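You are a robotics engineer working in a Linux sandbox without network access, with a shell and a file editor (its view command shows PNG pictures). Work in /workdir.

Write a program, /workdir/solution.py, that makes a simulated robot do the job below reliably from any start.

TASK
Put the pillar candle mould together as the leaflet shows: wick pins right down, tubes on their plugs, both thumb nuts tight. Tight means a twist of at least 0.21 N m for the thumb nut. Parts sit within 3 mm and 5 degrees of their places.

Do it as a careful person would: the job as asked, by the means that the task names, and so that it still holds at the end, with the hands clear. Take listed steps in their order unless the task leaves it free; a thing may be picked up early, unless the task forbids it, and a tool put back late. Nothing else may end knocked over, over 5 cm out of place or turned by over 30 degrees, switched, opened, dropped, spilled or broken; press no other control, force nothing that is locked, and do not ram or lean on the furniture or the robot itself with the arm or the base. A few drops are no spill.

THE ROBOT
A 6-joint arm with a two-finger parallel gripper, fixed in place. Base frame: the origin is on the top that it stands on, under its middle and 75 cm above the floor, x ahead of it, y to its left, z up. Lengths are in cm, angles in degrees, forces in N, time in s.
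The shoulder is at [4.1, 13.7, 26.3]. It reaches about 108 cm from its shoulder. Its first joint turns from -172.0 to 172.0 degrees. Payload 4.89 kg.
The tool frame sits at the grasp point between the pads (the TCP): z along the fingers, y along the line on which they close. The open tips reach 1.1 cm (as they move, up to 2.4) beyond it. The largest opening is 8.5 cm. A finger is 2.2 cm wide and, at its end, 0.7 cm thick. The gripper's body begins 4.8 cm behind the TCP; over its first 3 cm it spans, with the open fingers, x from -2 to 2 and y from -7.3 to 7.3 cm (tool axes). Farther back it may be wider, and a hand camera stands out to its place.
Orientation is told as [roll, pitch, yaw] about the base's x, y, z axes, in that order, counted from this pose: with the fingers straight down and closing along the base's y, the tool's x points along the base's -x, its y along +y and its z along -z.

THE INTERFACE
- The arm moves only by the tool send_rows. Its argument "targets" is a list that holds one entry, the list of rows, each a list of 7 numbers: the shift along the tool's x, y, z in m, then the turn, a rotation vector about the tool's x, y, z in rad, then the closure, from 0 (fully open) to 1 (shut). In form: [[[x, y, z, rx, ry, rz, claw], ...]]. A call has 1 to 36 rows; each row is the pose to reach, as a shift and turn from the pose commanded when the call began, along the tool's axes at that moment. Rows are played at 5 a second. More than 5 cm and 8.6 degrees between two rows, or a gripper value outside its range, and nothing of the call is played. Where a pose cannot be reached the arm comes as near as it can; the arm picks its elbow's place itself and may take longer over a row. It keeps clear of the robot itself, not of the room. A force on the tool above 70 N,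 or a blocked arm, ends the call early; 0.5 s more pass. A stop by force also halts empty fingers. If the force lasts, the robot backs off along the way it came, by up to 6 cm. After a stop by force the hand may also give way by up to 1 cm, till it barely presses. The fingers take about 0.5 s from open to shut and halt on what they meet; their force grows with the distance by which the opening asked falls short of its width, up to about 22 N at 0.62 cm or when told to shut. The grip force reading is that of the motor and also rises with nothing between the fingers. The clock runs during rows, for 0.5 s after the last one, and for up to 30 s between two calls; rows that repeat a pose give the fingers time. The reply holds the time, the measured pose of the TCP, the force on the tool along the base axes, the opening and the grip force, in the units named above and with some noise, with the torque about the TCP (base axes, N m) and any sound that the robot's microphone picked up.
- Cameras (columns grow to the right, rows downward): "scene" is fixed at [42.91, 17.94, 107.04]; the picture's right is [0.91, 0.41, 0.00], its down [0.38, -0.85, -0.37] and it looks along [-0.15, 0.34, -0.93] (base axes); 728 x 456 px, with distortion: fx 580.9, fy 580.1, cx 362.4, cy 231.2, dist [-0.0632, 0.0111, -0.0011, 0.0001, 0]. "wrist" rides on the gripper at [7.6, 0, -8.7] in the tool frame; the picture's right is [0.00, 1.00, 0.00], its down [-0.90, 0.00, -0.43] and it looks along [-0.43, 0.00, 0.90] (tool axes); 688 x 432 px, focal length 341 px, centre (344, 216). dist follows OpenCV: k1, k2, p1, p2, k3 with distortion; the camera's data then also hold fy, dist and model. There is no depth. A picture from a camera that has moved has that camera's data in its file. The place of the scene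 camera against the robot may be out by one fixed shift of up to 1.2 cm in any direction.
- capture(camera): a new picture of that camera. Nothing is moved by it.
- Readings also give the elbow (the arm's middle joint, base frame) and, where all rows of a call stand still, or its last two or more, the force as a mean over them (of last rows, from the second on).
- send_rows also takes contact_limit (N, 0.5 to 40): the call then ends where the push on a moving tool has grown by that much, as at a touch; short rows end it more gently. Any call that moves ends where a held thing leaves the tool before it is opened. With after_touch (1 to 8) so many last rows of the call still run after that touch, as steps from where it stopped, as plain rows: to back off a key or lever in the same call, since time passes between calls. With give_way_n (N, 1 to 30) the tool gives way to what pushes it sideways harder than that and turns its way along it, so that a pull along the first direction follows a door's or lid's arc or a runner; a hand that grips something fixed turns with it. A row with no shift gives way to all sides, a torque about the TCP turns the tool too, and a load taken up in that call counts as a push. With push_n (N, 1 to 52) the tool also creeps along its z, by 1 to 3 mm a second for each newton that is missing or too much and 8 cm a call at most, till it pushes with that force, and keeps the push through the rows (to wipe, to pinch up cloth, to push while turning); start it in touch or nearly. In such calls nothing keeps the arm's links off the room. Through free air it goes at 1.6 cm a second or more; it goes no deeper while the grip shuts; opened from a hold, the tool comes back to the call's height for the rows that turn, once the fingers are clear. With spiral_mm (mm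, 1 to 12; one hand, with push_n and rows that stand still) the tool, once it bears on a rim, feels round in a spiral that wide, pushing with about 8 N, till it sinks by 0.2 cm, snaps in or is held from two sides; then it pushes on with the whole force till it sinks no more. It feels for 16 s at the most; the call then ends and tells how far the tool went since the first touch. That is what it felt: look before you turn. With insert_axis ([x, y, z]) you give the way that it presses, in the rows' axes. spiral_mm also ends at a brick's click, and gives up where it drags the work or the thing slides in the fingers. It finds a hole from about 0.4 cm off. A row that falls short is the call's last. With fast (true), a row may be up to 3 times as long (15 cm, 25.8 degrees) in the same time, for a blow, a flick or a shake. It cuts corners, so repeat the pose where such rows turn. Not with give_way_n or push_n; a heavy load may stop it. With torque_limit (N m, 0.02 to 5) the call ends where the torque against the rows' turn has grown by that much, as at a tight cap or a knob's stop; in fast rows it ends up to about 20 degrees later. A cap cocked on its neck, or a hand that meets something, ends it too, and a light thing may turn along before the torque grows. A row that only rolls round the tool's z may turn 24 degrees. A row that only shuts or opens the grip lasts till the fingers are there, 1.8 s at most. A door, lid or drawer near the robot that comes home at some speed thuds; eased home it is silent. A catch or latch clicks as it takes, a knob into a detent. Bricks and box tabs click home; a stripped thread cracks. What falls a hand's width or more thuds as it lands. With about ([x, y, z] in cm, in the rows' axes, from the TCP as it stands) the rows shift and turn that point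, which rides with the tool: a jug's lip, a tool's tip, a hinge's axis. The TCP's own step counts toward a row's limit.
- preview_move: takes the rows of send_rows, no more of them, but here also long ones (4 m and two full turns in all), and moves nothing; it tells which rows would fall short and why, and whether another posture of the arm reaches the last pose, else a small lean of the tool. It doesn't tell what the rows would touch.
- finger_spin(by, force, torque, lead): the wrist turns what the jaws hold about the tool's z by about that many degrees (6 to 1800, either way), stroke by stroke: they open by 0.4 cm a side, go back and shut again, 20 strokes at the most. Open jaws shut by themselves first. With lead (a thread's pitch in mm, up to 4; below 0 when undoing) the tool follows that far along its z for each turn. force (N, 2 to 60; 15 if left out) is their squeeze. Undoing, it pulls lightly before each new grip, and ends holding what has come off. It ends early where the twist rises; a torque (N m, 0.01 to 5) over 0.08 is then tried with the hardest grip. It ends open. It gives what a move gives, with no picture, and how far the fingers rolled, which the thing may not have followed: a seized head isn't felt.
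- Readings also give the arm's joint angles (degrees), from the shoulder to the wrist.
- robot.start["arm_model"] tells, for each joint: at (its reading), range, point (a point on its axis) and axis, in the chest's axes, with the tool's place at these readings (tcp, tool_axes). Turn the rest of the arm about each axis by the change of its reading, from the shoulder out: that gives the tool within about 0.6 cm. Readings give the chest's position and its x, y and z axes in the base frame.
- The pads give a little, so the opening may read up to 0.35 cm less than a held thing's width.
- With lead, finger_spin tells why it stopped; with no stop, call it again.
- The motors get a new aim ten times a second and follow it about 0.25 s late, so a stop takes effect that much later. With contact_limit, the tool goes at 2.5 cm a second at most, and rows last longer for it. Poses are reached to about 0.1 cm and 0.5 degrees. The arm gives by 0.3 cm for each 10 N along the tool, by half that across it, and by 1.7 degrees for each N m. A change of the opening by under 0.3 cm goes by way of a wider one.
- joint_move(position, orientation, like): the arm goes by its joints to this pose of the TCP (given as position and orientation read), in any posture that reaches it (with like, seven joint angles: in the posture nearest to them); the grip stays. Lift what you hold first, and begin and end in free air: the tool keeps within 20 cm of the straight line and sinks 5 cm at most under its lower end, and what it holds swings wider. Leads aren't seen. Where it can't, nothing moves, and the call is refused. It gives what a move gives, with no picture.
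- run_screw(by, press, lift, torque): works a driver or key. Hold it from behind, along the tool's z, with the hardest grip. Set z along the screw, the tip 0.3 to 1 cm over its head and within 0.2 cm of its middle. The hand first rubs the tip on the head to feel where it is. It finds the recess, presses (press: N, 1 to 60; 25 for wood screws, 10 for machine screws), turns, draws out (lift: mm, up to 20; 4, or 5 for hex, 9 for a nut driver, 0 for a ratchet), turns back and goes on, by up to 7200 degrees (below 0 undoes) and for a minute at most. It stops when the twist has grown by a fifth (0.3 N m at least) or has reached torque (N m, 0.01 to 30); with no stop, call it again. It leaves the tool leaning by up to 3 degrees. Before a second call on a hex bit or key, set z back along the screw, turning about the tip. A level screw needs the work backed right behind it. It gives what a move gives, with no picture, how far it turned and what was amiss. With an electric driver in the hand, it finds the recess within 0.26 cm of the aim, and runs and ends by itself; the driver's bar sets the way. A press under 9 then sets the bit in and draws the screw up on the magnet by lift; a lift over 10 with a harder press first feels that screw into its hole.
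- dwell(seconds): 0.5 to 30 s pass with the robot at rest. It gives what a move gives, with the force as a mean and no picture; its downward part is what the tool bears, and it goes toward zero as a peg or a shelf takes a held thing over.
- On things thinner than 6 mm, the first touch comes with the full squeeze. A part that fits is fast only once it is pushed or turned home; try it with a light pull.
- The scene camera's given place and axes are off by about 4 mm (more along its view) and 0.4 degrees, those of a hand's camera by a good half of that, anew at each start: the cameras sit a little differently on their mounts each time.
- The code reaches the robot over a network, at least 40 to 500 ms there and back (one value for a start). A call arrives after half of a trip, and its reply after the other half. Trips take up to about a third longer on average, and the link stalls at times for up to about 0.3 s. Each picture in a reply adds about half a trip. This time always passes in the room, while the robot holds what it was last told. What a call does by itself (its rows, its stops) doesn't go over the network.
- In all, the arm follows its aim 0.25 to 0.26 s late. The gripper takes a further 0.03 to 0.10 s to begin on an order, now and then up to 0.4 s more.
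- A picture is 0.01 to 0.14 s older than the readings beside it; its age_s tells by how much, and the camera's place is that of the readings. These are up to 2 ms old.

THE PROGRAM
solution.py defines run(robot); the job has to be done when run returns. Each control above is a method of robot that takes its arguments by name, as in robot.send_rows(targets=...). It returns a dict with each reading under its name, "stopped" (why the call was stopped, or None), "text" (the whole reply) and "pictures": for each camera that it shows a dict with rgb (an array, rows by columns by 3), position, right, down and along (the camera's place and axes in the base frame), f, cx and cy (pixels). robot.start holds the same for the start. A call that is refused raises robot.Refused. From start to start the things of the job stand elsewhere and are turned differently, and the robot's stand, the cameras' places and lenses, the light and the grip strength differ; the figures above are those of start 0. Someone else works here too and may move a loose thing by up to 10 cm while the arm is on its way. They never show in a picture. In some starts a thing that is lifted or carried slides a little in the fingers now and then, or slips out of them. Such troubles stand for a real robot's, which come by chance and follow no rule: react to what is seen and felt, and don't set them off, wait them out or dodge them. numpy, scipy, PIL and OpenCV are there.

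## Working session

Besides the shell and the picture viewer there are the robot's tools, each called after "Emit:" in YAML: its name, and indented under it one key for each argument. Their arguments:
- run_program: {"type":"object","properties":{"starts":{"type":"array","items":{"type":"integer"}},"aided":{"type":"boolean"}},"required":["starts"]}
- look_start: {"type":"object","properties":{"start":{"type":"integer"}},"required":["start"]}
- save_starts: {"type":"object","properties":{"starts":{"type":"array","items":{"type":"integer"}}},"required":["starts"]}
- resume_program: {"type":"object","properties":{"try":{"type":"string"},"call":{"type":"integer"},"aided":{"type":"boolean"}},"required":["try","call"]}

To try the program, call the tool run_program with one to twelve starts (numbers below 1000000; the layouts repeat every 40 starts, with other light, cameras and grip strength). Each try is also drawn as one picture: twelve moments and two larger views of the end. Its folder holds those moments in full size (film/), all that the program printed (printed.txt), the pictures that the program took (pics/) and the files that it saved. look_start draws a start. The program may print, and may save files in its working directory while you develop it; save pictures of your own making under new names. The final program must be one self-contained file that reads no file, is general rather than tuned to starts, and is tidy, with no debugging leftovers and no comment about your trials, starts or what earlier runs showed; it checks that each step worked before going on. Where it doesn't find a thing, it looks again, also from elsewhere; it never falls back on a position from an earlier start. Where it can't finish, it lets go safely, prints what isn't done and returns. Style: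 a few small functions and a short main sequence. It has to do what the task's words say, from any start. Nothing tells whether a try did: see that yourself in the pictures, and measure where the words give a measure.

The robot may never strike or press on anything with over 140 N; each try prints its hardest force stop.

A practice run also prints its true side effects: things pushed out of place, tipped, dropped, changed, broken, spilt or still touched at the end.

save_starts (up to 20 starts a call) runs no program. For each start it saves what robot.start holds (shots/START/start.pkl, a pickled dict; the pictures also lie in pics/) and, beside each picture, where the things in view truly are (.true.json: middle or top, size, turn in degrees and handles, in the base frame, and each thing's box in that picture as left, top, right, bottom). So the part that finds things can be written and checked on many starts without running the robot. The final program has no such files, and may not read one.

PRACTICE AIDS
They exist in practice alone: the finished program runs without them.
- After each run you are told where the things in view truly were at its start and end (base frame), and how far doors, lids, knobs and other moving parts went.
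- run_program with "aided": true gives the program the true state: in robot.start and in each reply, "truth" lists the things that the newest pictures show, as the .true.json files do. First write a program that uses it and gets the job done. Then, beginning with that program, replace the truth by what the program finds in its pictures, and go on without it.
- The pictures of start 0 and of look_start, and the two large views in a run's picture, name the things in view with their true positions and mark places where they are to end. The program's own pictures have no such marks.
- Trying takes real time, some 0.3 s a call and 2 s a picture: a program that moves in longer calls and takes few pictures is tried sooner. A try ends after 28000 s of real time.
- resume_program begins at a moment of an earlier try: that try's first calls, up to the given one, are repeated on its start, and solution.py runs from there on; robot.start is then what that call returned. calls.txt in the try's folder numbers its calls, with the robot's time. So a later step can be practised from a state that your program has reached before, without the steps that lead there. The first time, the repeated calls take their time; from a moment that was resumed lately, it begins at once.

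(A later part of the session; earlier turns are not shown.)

```bash
cd /workdir; python -c "
import pickle, numpy as np, json
np.set_printoptions(precision=2,suppress=True)
T=json.load(open(f'shots/24/pics/000_scene.true.json'))['things']
for t in T: print({k:v for k,v in t.items() if k!='box'})
sz={}
for i in range(40):
    s=pickle.load(open(f'shots/{i}/start.pkl','rb'))
    T=json.load(open(f'shots/{i}/pics/000_scene.true.json'))['things']
    for t in T: sz.setdefault(t['name'],set()).add(tuple(t['size']))
    w=s['pictures']['wrist']
    if i<14: print(i,w['position']-np.array(s['position']),w['along'],w['f'],w['cx'],w['cy'],w['rgb'].shape,w.get('dist'),s['joint angles'],s['chest position'][:2],s['arm_model']['point'][0])
print(sz)
"
python -c "import matplotlib; print(matplotlib.__version__)"; python -c "import numba"; which gcc
```

```text
{'name': 'red sealing pad', 'centre': [22.5, -25.7, 1.9], 'size': [23.2, 5.4, 1.3], 'yaw': -3.0, 'tilt': 0, 'foot_top_z': [1.2, 2.5]}
{'name': 'blue pouring plate', 'centre': [23.9, -5.5, 1.3], 'size': [24.0, 5.4, 1.3], 'yaw': -32.0, 'tilt': 5, 'foot_top_z': [0.0, 2.6]}
{'name': 'wick pin', 'centre': [31.0, -78.9, 6.1], 'size': [0.4, 0.4, 11.0], 'yaw': -81.0, 'tilt': 1, 'foot_top_z': [0.6, 11.6]}
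{'name': 'mould tube', 'centre': [6.8, -59.8, 3.8], 'size': [4.1, 4.1, 7.5], 'yaw': -173.0, 'tilt': 0, 'foot_top_z': [0.0, 7.5]}
{'name': 'wick pin', 'centre': [36.0, -78.0, 6.1], 'size': [0.4, 0.4, 11.0], 'yaw': -81.0, 'tilt': 1, 'foot_top_z': [0.6, 11.6]}
{'name': 'mould tube', 'centre': [18.5, -66.6, 3.8], 'size': [4.1, 4.1, 7.5], 'yaw': -90.0, 'tilt': 0, 'foot_top_z': [0.0, 7.5]}
{'name': 'wick pin', 'centre': [40.9, -77.2, 6.1], 'size': [0.4, 0.4, 11.0], 'yaw': -81.0, 'tilt': 1, 'foot_top_z': [0.6, 11.6]}
{'name': 'mould tube', 'centre': [31.4, -66.1, 3.8], 'size': [4.1, 4.1, 7.5], 'yaw': -57.0, 'tilt': 0, 'foot_top_z': [0.0, 7.5]}
{'name': 'thumb nut', 'centre': [36.6, -40.1, 0.9], 'size': [3.0, 3.0, 1.7], 'yaw': -90.0, 'tilt': 0, 'foot_top_z': [0.0, 1.7]}
{'name': 'thumb nut', 'centre': [32.5, -52.1, 0.9], 'size': [3.0, 3.0, 1.7], 'yaw': 21.0, 'tilt': 0, 'foot_top_z': [0.0, 1.7]}
{'name': 'leaflet', 'centre': [53.2, -44.6, 13.3], 'size': [42.0, 19.3, 26.5], 'yaw': -90.0, 'tilt': 0, 'foot_top_z': [0.0, 26.5]}
{'name': 'mould base', 'centre': [22.8, -44.6, 6.2], 'size': [25.0, 9.0, 12.4], 'yaw': -90.0, 'tilt': 0, 'foot_top_z': [0.0, 12.4]}
{'name': 'plate rest', 'centre': [22.7, -20.9, 0.6], 'size': [18.0, 17.2, 1.2], 'yaw': -93.0, 'tilt': 0, 'foot_top_z': [0.0, 1.2]}
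{'name': 'ivory pillar candle', 'centre': [56.8, -74.6, 3.4], 'size': [3.6, 3.6, 6.8], 'yaw': -90.0, 'tilt': 0, 'foot_top_z': [0.0, 6.8]}
{'name': 'pin block', 'centre': [36.1, -78.0, 1.3], 'size': [4.0, 15.0, 2.6], 'yaw': -81.0, 'tilt': 0, 'foot_top_z': [0.0, 2.6]}
0 [-7.65  0.07  8.65] [ 0.43 -0.   -0.9 ] 340.7 344.0 216.0 (432, 688, 3) None [7.9, 6.3, 0.0, 103.3, 109.5, 90.0, 7.9] [0.01, -0.01] [6.0, 0.0, 0.0]
1 [-7.49 -0.02  8.64] [ 0.43  0.   -0.9 ] 340.7 344.0 216.0 (432, 688, 3) None [11.5, -1.0, 0.0, 120.0, 119.1, 90.0, 11.5] [0.0, -0.0] [6.0, 0.0, 0.0]
2 [-7.67 -0.04  8.6 ] [ 0.43 -0.   -0.9 ] 340.7 344.0 216.0 (432, 688, 3) None [-40.6, -10.7, 0.0, 113.6, 102.9, 90.0, -40.6] [0.01, 0.01] [6.0, 0.0, 0.0]
3 [-7.65  0.08  8.62] [ 0.43 -0.   -0.9 ] 340.7 344.0 216.0 (432, 688, 3) None [-36.5, 10.0, 0.0, 103.5, 113.5, 90.0, -36.5] [0.01, 0.01] [6.0, 0.0, 0.0]
4 [-7.46  0.06  8.63] [ 0.43  0.   -0.9 ] 340.7 344.0 216.0 (432, 688, 3) None [-67.7, 1.5, 0.0, 114.4, 116.0, 90.0, -67.7] [0.02, -0.0] [6.0, 0.0, 0.0]
5 [-7.67 -0.05  8.64] [ 0.43  0.   -0.9 ] 340.7 344.0 216.0 (432, 688, 3) None [-104.9, 8.3, 0.0, 95.5, 103.8, 90.0, -104.8] [0.0, 0.02] [6.0, 0.0, 0.0]
6 [-7.64 -0.06  8.64] [ 0.43  0.   -0.9 ] 340.7 344.0 216.0 (432, 688, 3) None [-107.4, 16.4, 0.0, 98.2, 114.6, 90.0, -107.4] [0.01, -0.01] [6.0, 0.0, 0.0]
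7 [-7.47 -0.08  8.59] [ 0.43  0.   -0.9 ] 340.7 344.0 216.0 (432, 688, 3) None [-59.1, -4.9, 0.0, 117.9, 113.0, 90.0, -59.1] [-0.01, -0.01] [6.0, 0.0, 0.0]
8 [-7.65  0.08  8.63] [ 0.43  0.   -0.9 ] 340.7 344.0 216.0 (432, 688, 3) None [21.4, 5.0, 0.0, 104.2, 109.1, 89.9, 21.4] [-0.01, -0.01] [6.0, 0.0, 0.0]
9 [-7.53 -0.12  8.61] [ 0.43 -0.   -0.9 ] 340.7 344.0 216.0 (432, 688, 3) None [-54.2, 12.0, 0.0, 94.3, 106.3, 90.0, -54.2] [0.01, -0.0] [6.0, 0.0, 0.0]
10 [-7.49  0.09  8.63] [ 0.43 -0.   -0.9 ] 340.7 344.0 216.0 (432, 688, 3) None [-55.1, 6.4, 0.0, 111.9, 118.3, 90.0, -55.1] [-0.0, 0.01] [6.0, 0.0, 0.0]
11 [-7.65 -0.11  8.59] [ 0.43 -0.   -0.9 ] 340.7 344.0 216.0 (432, 688, 3) None [-64.6, -8.2, 0.0, 124.5, 116.3, 90.0, -64.6] [-0.01, -0.0] [6.0, 0.0, 0.0]
12 [-7.47  0.05  8.65] [ 0.43 -0.   -0.9 ] 340.7 344.0 216.0 (432, 688, 3) None [78.7, 11.2, 0.0, 103.5, 114.8, 90.0, 78.7] [-0.0, 0.01] [6.0, 0.0, 0.0]
13 [-7.64 -0.06  8.62] [ 0.43 -0.   -0.9 ] 340.7 344.0 216.0 (432, 688, 3) None [-54.4, -3.6, 0.0, 120.5, 116.9, 90.0, -54.4] [0.0, 0.0] [6.0, 0.0, 0.0]
{'red sealing pad': {(23.2, 5.4, 1.3)}, 'blue pouring plate': {(24.0, 5.4, 1.3)}, 'wick pin': {(0.4, 0.4, 11.0)}, 'mould tube': {(4.1, 4.1, 7.5)}, 'thumb nut': {(3.0, 3.0, 1.7)}, 'leaflet': {(42.0, 19.3, 26.5)}, 'plate rest': {(18.0, 17.2, 1.2)}, 'mould base': {(25.0, 9.0, 12.4)}, 'pin block': {(4.0, 15.0, 2.6)}, 'ivory pillar candle': {(3.6, 3.6, 6.8)}}Traceback (most recent call last):
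  File "<string>", line 1, in <module>
    import matplotlib; print(matplotlib.__version__)
    ^^^^^^^^^^^^^^^^^
ModuleNotFoundError: No module named 'matplotlib'
Traceback (most recent call last):
  File "<string>", line 1, in <module>
    import numba
ModuleNotFoundError: No module named 'numba'
which: no gcc in (/usr/local/sbin:/usr/local/bin:/usr/sbin:/usr/bin:/sbin:/bin)
```

```bash
mkdir -p /workdir/dev && cd /workdir && rm -f m?.png leaf.png && cat > dev/lib0.py <<'EOF'
import numpy as np, pickle, cv2
from scipy.spatial.transform import Rotation as Rot
np.set_printoptions(precision=2, suppress=True, linewidth=160)
DOWN = np.diag([-1.0, 1.0, -1.0])
def rz(d): return Rot.from_euler('z', d, degrees=True).as_matrix()
def rpy(r,p,y): return Rot.from_euler('xyz',[r,p,y],degrees=True).as_matrix()@DOWN
def wrap(a, m=360): return (a+m/2)%m-m/2
class Arm:
    def __init__(s, robot):
        s.robot=robot; s.take(robot.start); s.cp, s.cR = s.p.copy(), s.R.copy()
        s.claw = 0.0 if s.r['finger_gap']>8.3 else (1.0 if s.r['finger_force']>5 else 1-s.r['finger_gap']/8.5)
        s.log=[]
    def take(s, r):
        s.r=r; s.p=np.array(r['position'],float); s.R=rpy(*r['orientation']); s.F=np.array(r['wrist_force']); return r
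    def rows(s, p, R, claw, step, dstep=8.0, hold=0):
        d=s.cR.T@(np.asarray(p,float)-s.cp); rv=Rot.from_matrix(s.cR.T@R).as_rotvec()
        n=int(max(1,np.ceil(np.linalg.norm(d)/step),np.ceil(np.degrees(np.linalg.norm(rv))/dstep)))
        return [[*(d*min(k,n)/n/100),*(rv*min(k,n)/n),claw] for k in range(1,n+1+hold)]
    def move(s, p=None, R=None, claw=None, step=4.0, hold=0, **kw):
        p=s.cp if p is None else np.asarray(p,float); R=s.cR if R is None else R
        if claw is not None: s.claw=claw
        rows=s.rows(p,R,s.claw,step,hold=hold)
        r=s.take(s.robot.send_rows(targets=[[[float(x) for x in row] for row in rows]],**kw))
        if r['stopped'] or 'push_n' in kw or 'give_way_n' in kw: s.cp,s.cR=s.p.copy(),s.R.copy()
        else: s.cp,s.cR=p.copy(),R.copy()
        return r
    def show(s,tag=''):
        r=s.r
        extra=[l for l in r['text'].split('\n') if l.split(':')[0] not in ('t','position','orientation','wrist_force','ft_torque','finger_gap','finger_force','joint angles','elbow','chest position','chest axes')]
        print(tag,'t',r['t'],'p',s.p,'err',s.p-s.cp,r['orientation'],'F',s.F,r['ft_torque'],'gap',r['finger_gap'],r['finger_force'],r['stopped'],extra)
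    def snap(s,tag,cam='wrist'):
        r=s.robot.capture(camera=cam)
        if 'position' in r: s.take(r)
        s.log.append((tag,r)); return r
    def save(s): pickle.dump(s.log,open('log.pkl','wb'))
def things(r,name):
    t=r['truth']; t=t['things'] if isinstance(t,dict) else t
    return [x for x in t if x['name']==name]
CAMP=np.array([7.6,0,-8.65]); CAMA=np.array([-0.431,0,0.902])
def view(target,yaw,dist,pitch=25.5):
    R=rpy(0,pitch,yaw)
    return np.asarray(target,float)-R@(CAMP+CAMA*dist),R
EOF
cat dev/lib0.py > solution.py; cat >> solution.py <<'EOF'
def run(robot):
    a=Arm(robot)
    print(robot.start['truth'])
    print([m for m in dir(robot) if not m.startswith('_')])
    S=robot.start
    a.move([25,40,35],rpy(0,0,60)); a.show(); print(a.r['text']); print(a.r.keys(), a.r['pictures'].keys())
    r=a.snap('over'); print(r['text'],r.keys()); print(r['truth'])
    b=things(r,'mould base')
    for name,h in (('red sealing pad',24),('blue pouring plate',24),('mould base',30),('thumb nut',22),('mould tube',24),('wick pin',26)):
        t=(things(S,name) or things(r,name))
        if not t: print('no',name); continue
        t=t[0]; c=np.array(t['centre'])
        for pitch,yaw in ((0,67),(20,67),(0,157)):
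            p,R=view(c,yaw,h,pitch)
            a.move([*p[:2],22],R); a.move(p,R); a.show(name); a.snap(name); a.move([*p[:2],22],R)
    a.save()
EOF
```

```text
(no output)
```

Emit:
run_program:
  starts: [1]
  aided: true

```text
start 1: the program ran to its end; ended at 88 s after 74 calls; force stops 0; side effects: none; picture: runs/003_start1/film.png
truly, at the start (base frame, cm): red sealing pad middle [3.1, 36.3, 1.9], turned 157.0 degrees; blue pouring plate middle [-0.6, 27.5, 1.9], turned 157.0 degrees; wick pin middle [52.3, 65.5, 6.1], turned 32.0 degrees; mould tube middle [37.6, 48.7, 3.8], turned -101.0 degrees; wick pin middle [49.7, 69.8, 6.1], turned 32.0 degrees; mould tube middle [39.4, 63.7, 3.8], turned 22.0 degrees; wick pin middle [47.0, 74.0, 6.1], turned 32.0 degrees; mould tube middle [32.5, 75.8, 3.8], turned -41.0 degrees; thumb nut middle [14.5, 62.6, 0.9], turned 125.0 degrees; thumb nut middle [27.8, 70.4, 0.9], turned -121.0 degrees
truly, at the end (base frame, cm): wick pin middle [52.3, 65.5, 6.1], turned 32.0 degrees; mould tube middle [37.6, 48.7, 3.8], turned -101.0 degrees; wick pin middle [49.7, 69.8, 6.1], turned 32.0 degrees; mould tube middle [39.4, 63.7, 3.8], turned 22.0 degrees; wick pin middle [47.0, 74.0, 6.1], turned 32.0 degrees; mould tube middle [32.5, 75.8, 3.8], turned -41.0 degrees; thumb nut middle [14.5, 62.6, 0.9], turned 125.0 degrees; thumb nut middle [27.8, 70.4, 0.9], turned -121.0 degrees; pin block middle [49.6, 69.8, 1.3], turned 32.0 degrees; mould base middle [19.0, 51.2, 6.2], turned 45.0 degrees
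0.1 None ["joints allow a turn about the tool's z of: [340.0, 0.0]"]
mould base t 32.3 p [ 1.41 60.6  29.21] err [-15.51  14.31   4.6 ] [-0.2, -0.2, 135.3] F [-0.5 -0.1  0. ] [-0.04, -0.01, -0.04] gap 8.53 0.1 None ["joints allow a turn about the tool's z of: [220.0, -120.0]"]
mould base t 35.5 p [-3.25 65.28 29.96] err [-22.75  12.89   4.64] [-0.3, 19.8, 135.1] F [-0.8  0.  -0.3] [-0.01, 0.0, 0.02] gap 8.53 0.1 None ["joints allow a turn about the tool's z of: [210.0, -130.0]"]
mould base t 40.5 p [ 1.35 68.2  29.19] err [-22.56  19.08   4.58] [0.2, 0.1, -134.7] F [0.8 0.  0.5] [0.0, -0.02, -0.02] gap 8.53 0.1 None ["joints allow a turn about the tool's z of: [310.0, -30.0]"]
thumb nut t 45.9 p [-13.22  63.18  17.65] err [-26.98   2.31   5.56] [-0.5, -0.2, 135.1] F [ 10.1 -11.5  23.9] [0.12, -0.09, 0.01] gap 8.72 4.3 None ["joints allow a turn about the tool's z of: [210.0, -130.0]"]
thumb nut t 52.5 p [15.24 64.55 11.84] err [-0.06  0.05 -0.22] [0.0, 20.2, 67.0] F [0.3 0.3 0. ] [0.02, 0.05, 0.0] gap 8.53 0.2 None ["joints allow a turn about the tool's z of: [170.0, -170.0]"]
thumb nut t 58.2 p [16.28 61.81 11.93] err [ 0.05 -0.05 -0.16] [0.1, 0.3, 156.9] F [ 0.2 -0.5  0.4] [0.02, 0.0, -0.02] gap 8.53 0.1 None ["joints allow a turn about the tool's z of: [260.0, -80.0]"]
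mould tube t 63.9 p [36.54 46.   16.7 ] err [ 0.01 -0.17 -0.1 ] [0.1, 0.1, 66.9] F [ 0.5  1.1 -0.3] [-0.01, 0.04, -0.01] gap 8.53 0.0 None ["joints allow a turn about the tool's z of: [200.0, -150.0]"]
mould tube t 67.6 p [38.21 50.52 16.78] err [-0.12  0.1  -0.17] [0.0, 20.2, 67.0] F [-0.1 -0.2 -0.2] [-0.01, 0.03, 0.04] gap 8.53 0.0 None ["joints allow a turn about the tool's z of: [190.0, -150.0]"]
mould tube t 73.0 p [40.07 47.39 16.75] err [-0.06 -0.24 -0.05] [0.0, -0.1, 156.8] F [-1.   0.1 -0.7] [0.0, 0.01, -0.01] gap 8.53 0.0 None ["joints allow a turn about the tool's z of: [290.0, -60.0]"]
wick pin t 78.3 p [50.76 62.05 20.8 ] err [-0.13 -0.13 -0.1 ] [-0.1, 0.2, 67.0] F [-0.2  0.3 -0.6] [0.04, 0.01, -0.01] gap 8.53 0.1 None ["joints allow a turn about the tool's z of: [190.0, -150.0]"]
wick pin t 81.7 p [52.76 66.63 21.11] err [-0.19 -0.41 -0.13] [-0.2, 18.8, 67.0] F [-0.3  0.2  0.2] [0.03, 0.01, -0.02] gap 8.53 0.1 None ["joints allow a turn about the tool's z of: [190.0, -150.0]"]
wick pin t 86.7 p [55.45 63.55 20.64] err [-0.17 -0.54 -0.26] [-1.2, 0.1, 156.9] F [-0.4  0.6 -0.6] [-0.01, 0.03, -0.03] gap 8.53 0.1 None ["joints allow a turn about the tool's z of: [290.0, -60.0]"]
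```

```bash
cd /workdir; ls runs/003_start1 runs/003_start1/pics | head -40; cut -c1-420 runs/003_start1/printed.txt | head -45; head -20 runs/003_start1/calls.txt | cut -c1-200
```

```text
runs/003_start1:
calls.txt
film
film.png
log.pkl
pics
printed.txt
solution.py

runs/003_start1/pics:
000_scene.json
000_scene.png
000_wrist.json
000_wrist.png
002_wrist.json
002_wrist.png
006_wrist.json
006_wrist.png
010_wrist.json
010_wrist.png
015_wrist.json
015_wrist.png
019_wrist.json
019_wrist.png
024_wrist.json
024_wrist.png
029_wrist.json
029_wrist.png
034_wrist.json
034_wrist.png
038_wrist.json
038_wrist.png
043_wrist.json
043_wrist.png
048_wrist.json
048_wrist.png
053_wrist.json
053_wrist.png
058_wrist.json
058_wrist.png
[{'name': 'red sealing pad', 'centre': [3.1, 36.3, 1.9], 'size': [23.2, 5.4, 1.3], 'yaw': 157.0, 'tilt': 0, 'foot_top_z': [1.2, 2.5]}, {'name': 'blue pouring plate', 'centre': [-0.6, 27.5, 1.9], 'size': [24.0, 5.4, 1.3], 'yaw': 157.0, 'tilt': 0, 'foot_top_z': [1.2, 2.5]}, {'name': 'wick pin', 'centre': [52.3, 65.5, 6.1], 'size': [0.4, 0.4, 11.0], 'yaw': 32.0, 'tilt': 1, 'foot_top_z': [0.6, 11.6]}, {'name': 'mould tub
['Refused', 'start']
 t 2.4 p [25.02 39.83 35.19] err [ 0.02 -0.17  0.19] [0.0, 0.0, 59.9] F [0.3 0.5 0.6] [-0.03, 0.06, 0.02] gap 8.53 0.0 None ["joints allow a turn about the tool's z of: [180.0, -160.0]"]
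t: 2.4
position: [25.02, 39.83, 35.19]
orientation: [0.0, 0.0, 59.9]
wrist_force: [0.3, 0.5, 0.6]
ft_torque: [-0.03, 0.06, 0.02]
finger_gap: 8.53
finger_force: 0.0
joint angles: [46.8, -8.3, 0.0, 111.5, 103.2, 90.0, -13.1]
elbow: [1.28, -3.99, 68.68]
joints allow a turn about the tool's z of: [180.0, -160.0]
chest position: [0.0, -0.0, 26.29]
chest axes: [[1.0, 0.0001, 0.0], [-0.0001, 1.0, 0.0], [0.0, 0.0, 1.0]]
dict_keys(['stopped', 'text', 't', 'position', 'orientation', 'wrist_force', 'ft_torque', 'finger_gap', 'finger_force', 'joint angles', 'elbow', "joints allow a turn about the tool's z of", 'chest position', 'chest axes', 'truth', 'pictures']) dict_keys([])
taken dict_keys(['stopped', 'text', 'taken', 'truth', 'pictures'])
[{'name': 'red sealing pad', 'centre': [3.1, 36.3, 1.9], 'size': [23.2, 5.4, 1.3], 'yaw': 157.0, 'tilt': 0, 'foot_top_z': [1.2, 2.5]}, {'name': 'blue pouring plate', 'centre': [-0.6, 27.5, 1.9], 'size': [24.0, 5.4, 1.3], 'yaw': 157.0, 'tilt': 0, 'foot_top_z': [1.2, 2.5]}, {'name': 'wick pin', 'centre': [52.3, 65.5, 6.1], 'size': [0.4, 0.4, 11.0], 'yaw': 32.0, 'tilt': 1, 'foot_top_z': [0.6, 11.6]}, {'name': 'mould tub
red sealing pad t 5.3 p [12.22 36.35 20.7 ] err [10.19  2.58  5.8 ] [0.0, 0.0, 64.0] F [-0.1  0.2  0.8] [-0.03, -0.01, 0.0] gap 8.53 0.1 None ["joints allow a turn about the tool's z of: [180.0, -170.0]"]
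red sealing pad t 8.9 p [14.29 40.5  19.95] err [10.46  2.48  4.9 ] [-0.1, 20.2, 64.0] F [ 0.4  0.  -0.3] [0.03, -0.04, 0.03] gap 8.53 0.1 None ["joints allow a turn about the tool's z of: [170.0, -170.0]"]
red sealing pad t 14.4 p [15.9  37.75 19.93] err [10.27  2.52  5.03] [0.1, -0.1, 153.8] F [ 0.7 -0.5 -0.1] [-0.02, 0.01, 0.01] gap 8.53 0.1 None ["joints allow a turn about the tool's z of: [270.0, -70.0]"]
blue pouring plate t 18.1 p [14.45 35.65 19.67] err [16.12 10.68  4.77] [-0.1, -0.1, 135.0] F [0.2 0.6 0.4] [-0.03, 0.01, 0.02] gap 8.53 0.0 None ["joints allow a turn about the tool's z of: [250.0, -90.0]"]
blue pouring plate t 21.7 p [10.94 38.97 19.73] err [10.81  9.75  4.68] [-0.1, 20.1, 135.2] F [0.8 1.1 0.2] [0.01, -0.01, 0.02] gap 8.53 0.0 None ["joints allow a turn about the tool's z of: [230.0, -110.0]"]
blue pouring plate t 27.1 p [14.07 39.51 19.59] err [12.14 13.08  4.69] [-0.2, -0.1, -134.7] F [ 0.2  0.1 -0.2] [0.02, -0.01, 0.04] gap 8.53 0.1 None ["joints allow a turn about the tool's z of: [340.0, 0.0]"]
mould base t 32.3 p [ 1.41 60.6  29.21] err [-15.51  14.31   4.6 ] [-0.2, -0.2, 135.3] F [-0.5 -0.1  0. ] [-0.04, -0.01, -0.04] gap 8.53 0.1 None ["joints allow a turn about the tool's z of: [220.0, -120.0]"]
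mould base t 35.5 p [-3.25 65.28 29.96] err [-22.75  12.89   4.64] [-0.3, 19.8, 135.1] F [-0.8  0.  -0.3] [-0.01, 0.0, 0.02] gap 8.53 0.1 None ["joints allow a turn about the tool's z of: [210.0, -130.0]"]
mould base t 40.5 p [ 1.35 68.2  29.19] err [-22.56  19.08   4.58] [0.2, 0.1, -134.7] F [0.8 0.  0.5] [0.0, -0.02, -0.02] gap 8.53 0.1 None ["joints allow a turn about the tool's z of: [310.0, -30.0]"]
thumb nut t 45.9 p [-13.22  63.18  17.65] err [-26.98   2.31   5.56] [-0.5, -0.2, 135.1] F [ 10.1 -11.5  23.9] [0.12, -0.09, 0.01] gap 8.72 4.3 None ["joints allow a turn about the tool's z of: [210.0, -130.0]"]
thumb nut t 52.5 p [15.24 64.55 11.84] err [-0.06  0.05 -0.22] [0.0, 20.2, 67.0] F [0.3 0.3 0. ] [0.02, 0.05, 0.0] gap 8.53 0.2 None ["joints allow a turn about the tool's z of: [170.0, -170.0]"]
thumb nut t 58.2 p [16.28 61.81 11.93] err [ 0.05 -0.05 -0.16] [0.1, 0.3, 156.9] F [ 0.2 -0.5  0.4] [0.02, 0.0, -0.02] gap 8.53 0.1 None ["joints allow a turn about the tool's z of: [260.0, -80.0]"]
mould tube t 63.9 p [36.54 46.   16.7 ] err [ 0.01 -0.17 -0.1 ] [0.1, 0.1, 66.9] F [ 0.5  1.1 -0.3] [-0.01, 0.04, -0.01] gap 8.53 0.0 None ["joints allow a turn about the tool's z of: [200.0, -150.0]"]
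mould tube t 67.6 p [38.21 50.52 16.78] err [-0.12  0.1  -0.17] [0.0, 20.2, 67.0] F [-0.1 -0.2 -0.2] [-0.01, 0.03, 0.04] gap 8.53 0.0 None ["joints allow a turn about the tool's z of: [190.0, -150.0]"]
mould tube t 73.0 p [40.07 47.39 16.75] err [-0.06 -0.24 -0.05] [0.0, -0.1, 156.8] F [-1.   0.1 -0.7] [0.0, 0.01, -0.01] gap 8.53 0.0 None ["joints allow a turn about the tool's z of: [290.0, -60.0]"]
wick pin t 78.3 p [50.76 62.05 20.8 ] err [-0.13 -0.13 -0.1 ] [-0.1, 0.2, 67.0] F [-0.2  0.3 -0.6] [0.04, 0.01, -0.01] gap 8.53 0.1 None ["joints allow a turn about the tool's z of: [190.0, -150.0]"]
wick pin t 81.7 p [52.76 66.63 21.11] err [-0.19 -0.41 -0.13] [-0.2, 18.8, 67.0] F [-0.3  0.2  0.2] [0.03, 0.01, -0.02] gap 8.53 0.1 None ["joints allow a turn about the tool's z of: [190.0, -150.0]"]
wick pin t 86.7 p [55.45 63.55 20.64] err [-0.17 -0.54 -0.26] [-1.2, 0.1, 156.9] F [-0.4  0.6 -0.6] [-0.01, 0.03, -0.03] gap 8.53 0.1 None ["joints allow a turn about the tool's z of: [290.0, -60.0]"]
1 2.4 s send_rows
2 2.5 s capture
3 4.2 s send_rows
4 5.3 s send_rows
5 5.4 s capture
6 6.6 s send_rows
7 7.8 s send_rows
8 8.9 s send_rows
9 9.0 s capture
10 10.2 s send_rows
11 13.3 s send_rows
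12 14.4 s send_rows
13 14.5 s capture
14 15.8 s send_rows
15 17.1 s send_rows
16 18.1 s send_rows
17 18.3 s capture
18 19.4 s send_rows
19 20.7 s send_rows
20 21.7 s send_rows
```

View /workdir/runs/003_start1/film.png

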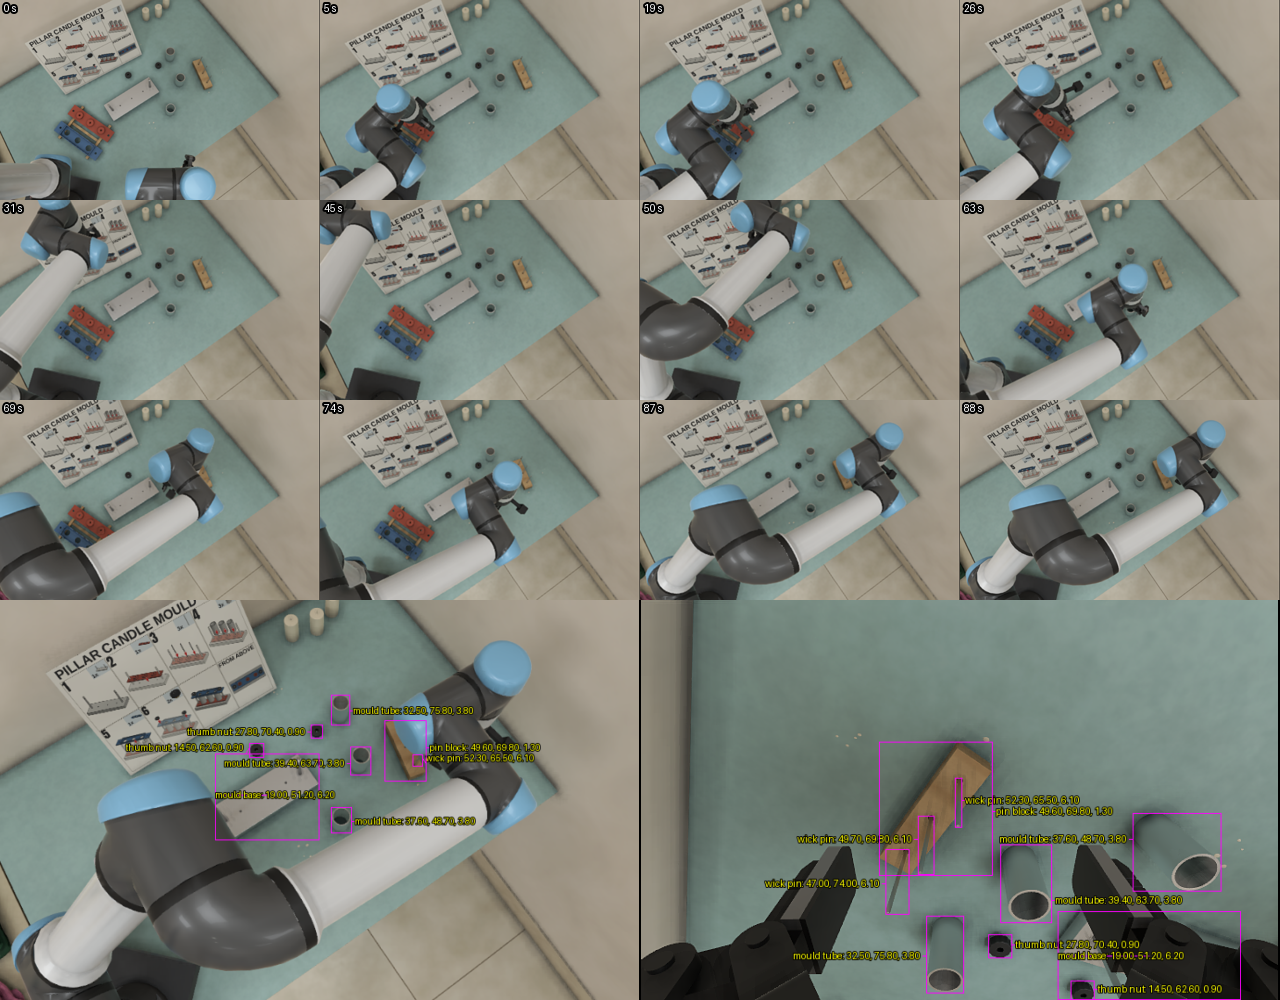

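```bash
cd /workdir; cat dev/lib0.py > solution.py; cat >> solution.py <<'EOF'
def run(robot):
    a=Arm(robot)
    a.move([25,40,35],rpy(0,0,60)); a.show()
    def pv(p,R,step=4):
        r=robot.preview_move(targets=[[[float(x) for x in row] for row in a.rows(p,R,0,step)]])
        print(p,{k:v for k,v in r.items() if k not in('truth','pictures','text','stopped')})
    pv([2,33.8,22],rpy(0,0,67))
    pv([2,33.8,35],rpy(0,0,67))
    pv([2,38,22],rpy(0,0,67))
    pv([2,42,22],rpy(0,0,67))
    pv([3.1,36.3,3],rpy(0,0,157))
    pv([-0.6,27.5,3],rpy(0,0,157))
    pv([-0.6,27.5,3],rpy(0,0,-23))
    pv([-0.6,27.5,20],rpy(0,0,-23))
    r=a.move([2,33.8,22],rpy(0,0,67)); print(r['text'])
EOF
```

```text
(no output)
```

Emit:
run_program:
  starts: [1]
  aided: true

```text
start 1: the program ran to its end; ended at 5 s after 10 calls; force stops 0; side effects: none; picture: runs/004_start1/film.png
truly, at the start (base frame, cm): red sealing pad middle [3.1, 36.3, 1.9], turned 157.0 degrees; blue pouring plate middle [-0.6, 27.5, 1.9], turned 157.0 degrees; wick pin middle [52.3, 65.5, 6.1], turned 32.0 degrees; mould tube middle [37.6, 48.7, 3.8], turned -101.0 degrees; wick pin middle [49.7, 69.8, 6.1], turned 32.0 degrees; mould tube middle [39.4, 63.7, 3.8], turned 22.0 degrees; wick pin middle [47.0, 74.0, 6.1], turned 32.0 degrees; mould tube middle [32.5, 75.8, 3.8], turned -41.0 degrees; thumb nut middle [14.5, 62.6, 0.9], turned 125.0 degrees; thumb nut middle [27.8, 70.4, 0.9], turned -121.0 degrees
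truly, at the end (base frame, cm): red sealing pad middle [3.1, 36.3, 1.9], turned 157.0 degrees; blue pouring plate middle [-0.6, 27.5, 1.9], turned 157.0 degrees; wick pin middle [52.3, 65.5, 6.1], turned 32.0 degrees; mould tube middle [37.6, 48.7, 3.8], turned -101.0 degrees; wick pin middle [49.7, 69.8, 6.1], turned 32.0 degrees; mould tube middle [39.4, 63.7, 3.8], turned 22.0 degrees; wick pin middle [47.0, 74.0, 6.1], turned 32.0 degrees; mould tube middle [32.5, 75.8, 3.8], turned -41.0 degrees; thumb nut middle [14.5, 62.6, 0.9], turned 125.0 degrees; thumb nut middle [27.8, 70.4, 0.9], turned -121.0 degrees; plate rest middle [1.2, 31.9, 0.6], turned 67.0 degrees; mould base middle [19.0, 51.2, 6.2], turned 45.0 degrees; leaflet middle [-3.5, 68.4, 13.3], turned 41.0 degrees
 t 2.4 p [25.02 39.83 35.19] err [ 0.02 -0.17  0.19] [0.0, 0.0, 59.9] F [0.3 0.5 0.6] [-0.03, 0.06, 0.02] gap 8.53 0.0 None ["joints allow a turn about the tool's z of: [180.0, -160.0]"]
[2, 33.8, 22] {'would fall short': "row 4, 5, 6, 7 (row 4: the arm would meet the robot's body; short by 0.4 cm and 0.0 degrees; another posture of the arm reaches the last pose)"}
[2, 33.8, 35] {'would fall short': "row 3, 4, 5, 6 (row 3: the arm would meet the robot's body; short by 3.1 cm and 1.0 degrees; no clear posture reaches the last pose from here; it does with the tool turned by [-6.0, -14.0, 0.0] degrees about the base axes)"}
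[2, 38, 22] {'every row is in reach': ''}
[2, 42, 22] {'every row is in reach': ''}
[3.1, 36.3, 3] {'every row is in reach': ''}
[-0.6, 27.5, 3] {'every row is in reach': ''}
[-0.6, 27.5, 3] {'would fall short': "row 11 (row 11: the arm would meet the robot's body; short by 0.5 cm and 1.0 degrees; no clear posture reaches the last pose from here; it does with the tool turned by [-14.0, 6.0, 0.0] degrees about the base axes)"}
[-0.6, 27.5, 20] {'would fall short': "row 4, 5, 6, 7, 8, 9, 10, 11 (row 4: the arm would meet the robot's body; short by 1.6 cm and 4.0 degrees; no clear posture reaches the last pose from here; it does with the tool turned by [-14.0, 6.0, 0.0] degrees about the base axes)"}
t: 5.2
position: [12.16, 36.44, 27.68]
orientation: [0.1, -0.2, 63.8]
wrist_force: [-0.6, 0.6, 0.0]
ft_torque: [0.01, 0.03, -0.01]
finger_gap: 8.53
finger_force: 0.2
joint angles: [59.1, -16.1, 0.0, 129.0, 113.2, 89.9, -4.8]
elbow: [-0.46, -9.59, 67.19]
out of reach, approached as far as the arm can: row 5 (row 5: the arm would meet the robot's body; short by 4.2 cm and 1.0 degrees)
joints allow a turn about the tool's z of: [180.0, -170.0]
chest position: [0.0, -0.0, 26.29]
chest axes: [[1.0, 0.0, 0.0], [0.0, 1.0, 0.0], [0.0, 0.0, 1.0]]
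```

```bash
cd /workdir; cat $(ls -d runs/* | tail -1)/printed.txt | head -9
```

```text
 t 2.4 p [25.02 39.83 35.19] err [ 0.02 -0.17  0.19] [0.0, 0.0, 59.9] F [0.3 0.5 0.6] [-0.03, 0.06, 0.02] gap 8.53 0.0 None ["joints allow a turn about the tool's z of: [180.0, -160.0]"]
[2, 33.8, 22] {'would fall short': "row 4, 5, 6, 7 (row 4: the arm would meet the robot's body; short by 0.4 cm and 0.0 degrees; another posture of the arm reaches the last pose)"}
[2, 33.8, 35] {'would fall short': "row 3, 4, 5, 6 (row 3: the arm would meet the robot's body; short by 3.1 cm and 1.0 degrees; no clear posture reaches the last pose from here; it does with the tool turned by [-6.0, -14.0, 0.0] degrees about the base axes)"}
[2, 38, 22] {'every row is in reach': ''}
[2, 42, 22] {'every row is in reach': ''}
[3.1, 36.3, 3] {'every row is in reach': ''}
[-0.6, 27.5, 3] {'every row is in reach': ''}
[-0.6, 27.5, 3] {'would fall short': "row 11 (row 11: the arm would meet the robot's body; short by 0.5 cm and 1.0 degrees; no clear posture reaches the last pose from here; it does with the tool turned by [-14.0, 6.0, 0.0] degrees about the base axes)"}
[-0.6, 27.5, 20] {'would fall short': "row 4, 5, 6, 7, 8, 9, 10, 11 (row 4: the arm would meet the robot's body; short by 1.6 cm and 4.0 degrees; no clear posture reaches the last pose from here; it does with the tool turned by [-14.0, 6.0, 0.0] degrees about the base axes)"}
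```

```bash
cd /workdir; cat > dev/mont.py <<'EOF'
import sys, numpy as np, cv2, glob
def mont(files,out,cols=2,scale=1.0):
    ims=[]
    for f in files:
        im=cv2.imread(f) if isinstance(f,str) else f
        im=cv2.resize(im,(int(688*scale),int(432*scale)),interpolation=cv2.INTER_AREA if scale<1 else cv2.INTER_CUBIC)
        if isinstance(f,str): cv2.putText(im,f.split('/')[-1][:-4],(5,15),0,0.5,(0,0,255),1)
        ims.append(im)
    while len(ims)%cols: ims.append(ims[0]*0)
    cv2.imwrite(out,np.vstack([np.hstack(ims[i:i+cols]) for i in range(0,len(ims),cols)]))
if __name__=='__main__':
    run=glob.glob(f'/workdir/runs/{sys.argv[1]}_*')[0]
    cols=int(sys.argv[2]); sc=float(sys.argv[3])
    fs=[glob.glob(f'{run}/pics/{int(n):03d}_*.png')[-1] for n in sys.argv[4:]] or sorted(glob.glob(run+'/pics/*.png'))
    mont(fs,'/workdir/v.png',cols,sc)
EOF
python dev/mont.py 003 2 1 2 6 10 19 48 57 2>/dev/null || python dev/mont.py 003 2 1 2 6 10 19 48 58
```

```text
(no output)
```

View /workdir/v.png

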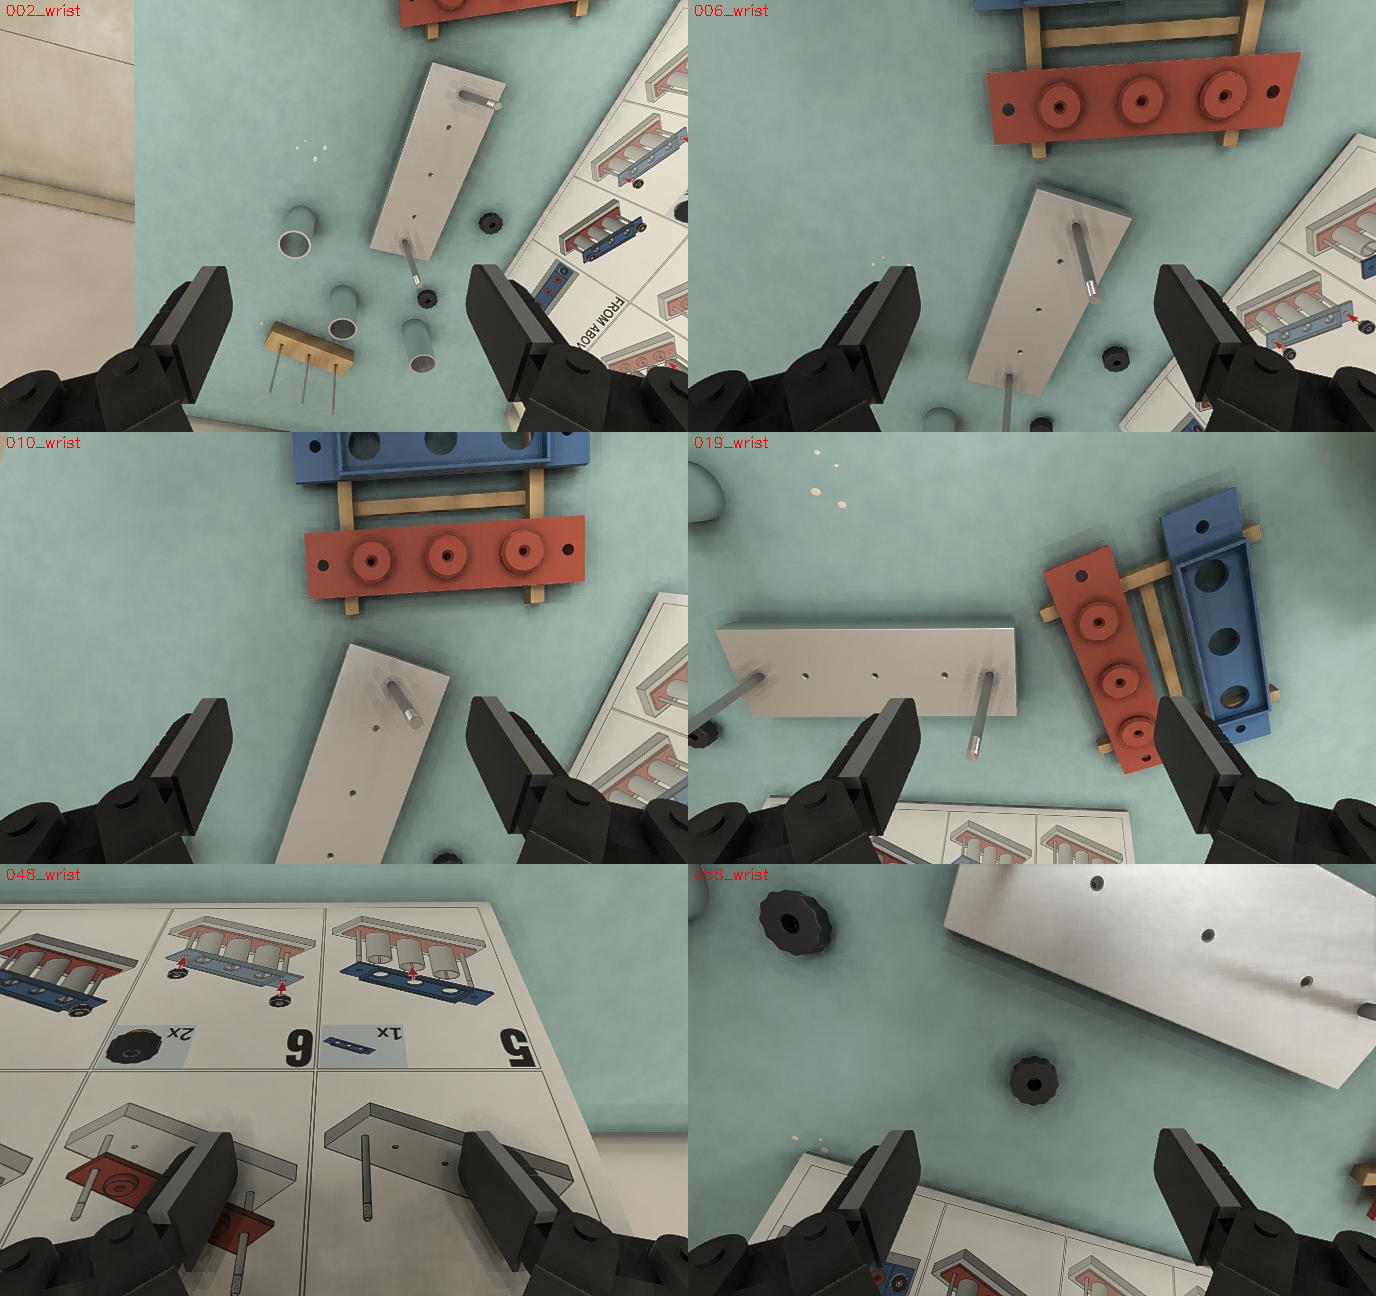

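```bash
cd /workdir; cat > dev/post.py <<'EOF'
import pickle, numpy as np, cv2
np.set_printoptions(precision=1,suppress=True)
def bp(i,u,v,z):
    c=pickle.load(open(f'shots/{i}/start.pkl','rb'))['pictures']['scene']
    K=np.array([[c['f'],0,c['cx']],[0,c['fy'],c['cy']],[0,0,1]])
    x,y=cv2.undistortPoints(np.array([[[u,v]]],float),K,np.array(c['dist']))[0,0]
    d=c['right']*x+c['down']*y+c['along']
    return c['position']+d*(z-c['position'][2])/d[2]
print('post',bp(33,340,412,11),bp(4,168,338,11),bp(10,349,412,11),bp(24,80,215,11),bp(29,378,318,11))
print('plate',bp(4,216,216,10),bp(4,198,359,10),bp(35,170,112,10),bp(35,188,218,10),bp(35,33,248,10),bp(29,222,352,10),bp(29,303,396,10))
print('table',bp(4,612,55,0),bp(4,638,411,0),bp(4,22,362,0))
for i,u,v in ((0,500,8),(20,718,235),(30,530,20),(16,135,213),(18,273,84),(35,632,178),(36,573,35)): print(i,bp(i,u,v,0))
EOF
python dev/post.py
cat > dev/lib1.py <<'EOF'
import numpy as np, pickle, cv2
from scipy.spatial.transform import Rotation as Rot
np.set_printoptions(precision=2, suppress=True, linewidth=160)
DOWN = np.diag([-1.0, 1.0, -1.0])
def rz(d): return Rot.from_euler('z', d, degrees=True).as_matrix()
def rpy(r,p,y): return Rot.from_euler('xyz',[r,p,y],degrees=True).as_matrix()@DOWN
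def wrap(a, m=360): return (a+m/2)%m-m/2
class Arm:
    def __init__(s, robot):
        s.robot=robot; s.take(robot.start)
        s.claw = 0.0 if s.r['finger_gap']>8.3 else (1.0 if s.r['finger_force']>5 else 1-s.r['finger_gap']/8.5)
        s.log=[]
    def take(s, r):
        s.r=r; s.p=np.array(r['position'],float); s.R=rpy(*r['orientation']); s.F=np.array(r['wrist_force']); return r
    def rows(s, p, R, claw, step, dstep=8.0, hold=0):
        d=s.R.T@(np.asarray(p,float)-s.p); rv=Rot.from_matrix(s.R.T@R).as_rotvec()
        n=int(max(1,np.ceil(np.linalg.norm(d)/step),np.ceil(np.degrees(np.linalg.norm(rv))/dstep)))
        return [[float(x) for x in [*(d*min(k,n)/n/100),*(rv*min(k,n)/n),claw]] for k in range(1,n+1+hold)]
    def move(s, p=None, R=None, claw=None, step=4.0, hold=3, **kw):
        p=s.p if p is None else np.asarray(p,float); R=s.R if R is None else R
        if claw is not None: s.claw=claw
        s.cp=p.copy()
        return s.take(s.robot.send_rows(targets=[s.rows(p,R,s.claw,step,hold=hold)],**kw))
    def show(s,tag=''):
        r=s.r
        extra=[l for l in r['text'].split('\n') if l.split(':')[0] not in ('t','position','orientation','wrist_force','ft_torque','finger_gap','finger_force','joint angles','elbow','chest position','chest axes',"joints allow a turn about the tool's z of")]
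        print(tag,'t',r['t'],'p',s.p,'err',s.p-s.cp,r['orientation'],'F',s.F,r['ft_torque'],'gap',r['finger_gap'],r['finger_force'],r['stopped'] or '',extra or '')
    def snap(s,tag,cam='wrist'):
        r=s.robot.capture(camera=cam)
        s.log.append((tag,r,s.r)); return r
    def save(s): pickle.dump(s.log,open('log.pkl','wb'))
def things(r,name):
    return [x for x in r['truth'] if x['name']==name]
CAMP=np.array([7.6,0,-8.65]); CAMA=np.array([-0.431,0,0.902])
def view(target,yaw,dist,pitch=25.5,roll=0):
    R=rpy(roll,pitch,yaw)
    return np.asarray(target,float)-R@(CAMP+CAMA*dist),R
EOF
cat dev/lib1.py > solution.py; cat >> solution.py <<'EOF'
def run(robot):
    a=Arm(robot); S=robot.start
    a.move([*a.p[:2],36]); a.move([22,-45,36],rpy(0,10,-70)); r=a.snap('over')
    b=things(r,'mould base')[0]; c=np.array([*b['centre'][:2],2]); print(b)
    for yaw,d,pitch,roll in ((-70,40,10,0),(0,40,0,0),(0,27,0,0),(0,27,25,0),(0,28,-15,0),(0,28,5,20),(60,30,15,0),(-90,30,15,0),(-180,27,0,0),(-180,27,25,0),(-180,40,0,0),(-180,28,5,-20),(-90,33,0,0)):
        a.move(*view(c,yaw,d,pitch,roll)); a.show('base'); a.snap('base')
    for name,h in (('red sealing pad',23),('blue pouring plate',21),('thumb nut',21),('mould tube',20),('wick pin',23)):
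        t=things(S,name)[0]; c=np.array(t['centre'])
        for pitch,yaw in ((0,-90),(22,-90),(-15,-90),(10,0)):
            p,R=view(c,yaw,h,pitch)
            a.move([*p[:2],20],R); a.move(p,R); a.show(name); a.snap(name); a.move([*a.p[:2],20])
    a.move([15,-60,25],rpy(0,0,-70))
    for cl in (0,0.2,0.365,0.52,0.65,0.8,0.95,1.0):
        a.move(claw=cl); a.show(cl); a.snap('claw')
    a.save()
EOF
```

```text
post [ -8.3 -17.3  11. ] [ -8.6 -17.1  11. ] [ -8.9 -16.1  11. ] [ -7.9 -17.1  11. ] [ -8.7 -17.8  11. ]
plate [ 14.8 -21.8  10. ] [-11.7 -22.6  10. ] [-12.5  12.8  10. ] [15.8 13.  10. ] [ 13.4 -23.   10. ] [15.2 11.9 10. ] [-9.  12.2 10. ]
table [  64.5 -104.4    0. ] [ -15.  -104.2    0. ] [-14.8  15.2   0. ]
0 [ 31.9 123.3   0. ]
20 [123.9 -23.5   0. ]
30 [ 70.7 -85.   -0. ]
16 [-10.3 -99.9   0. ]
18 [104.3  -8.7   0. ]
35 [ 30.8 122.4   0. ]
36 [  71.3 -111.4    0. ]
```

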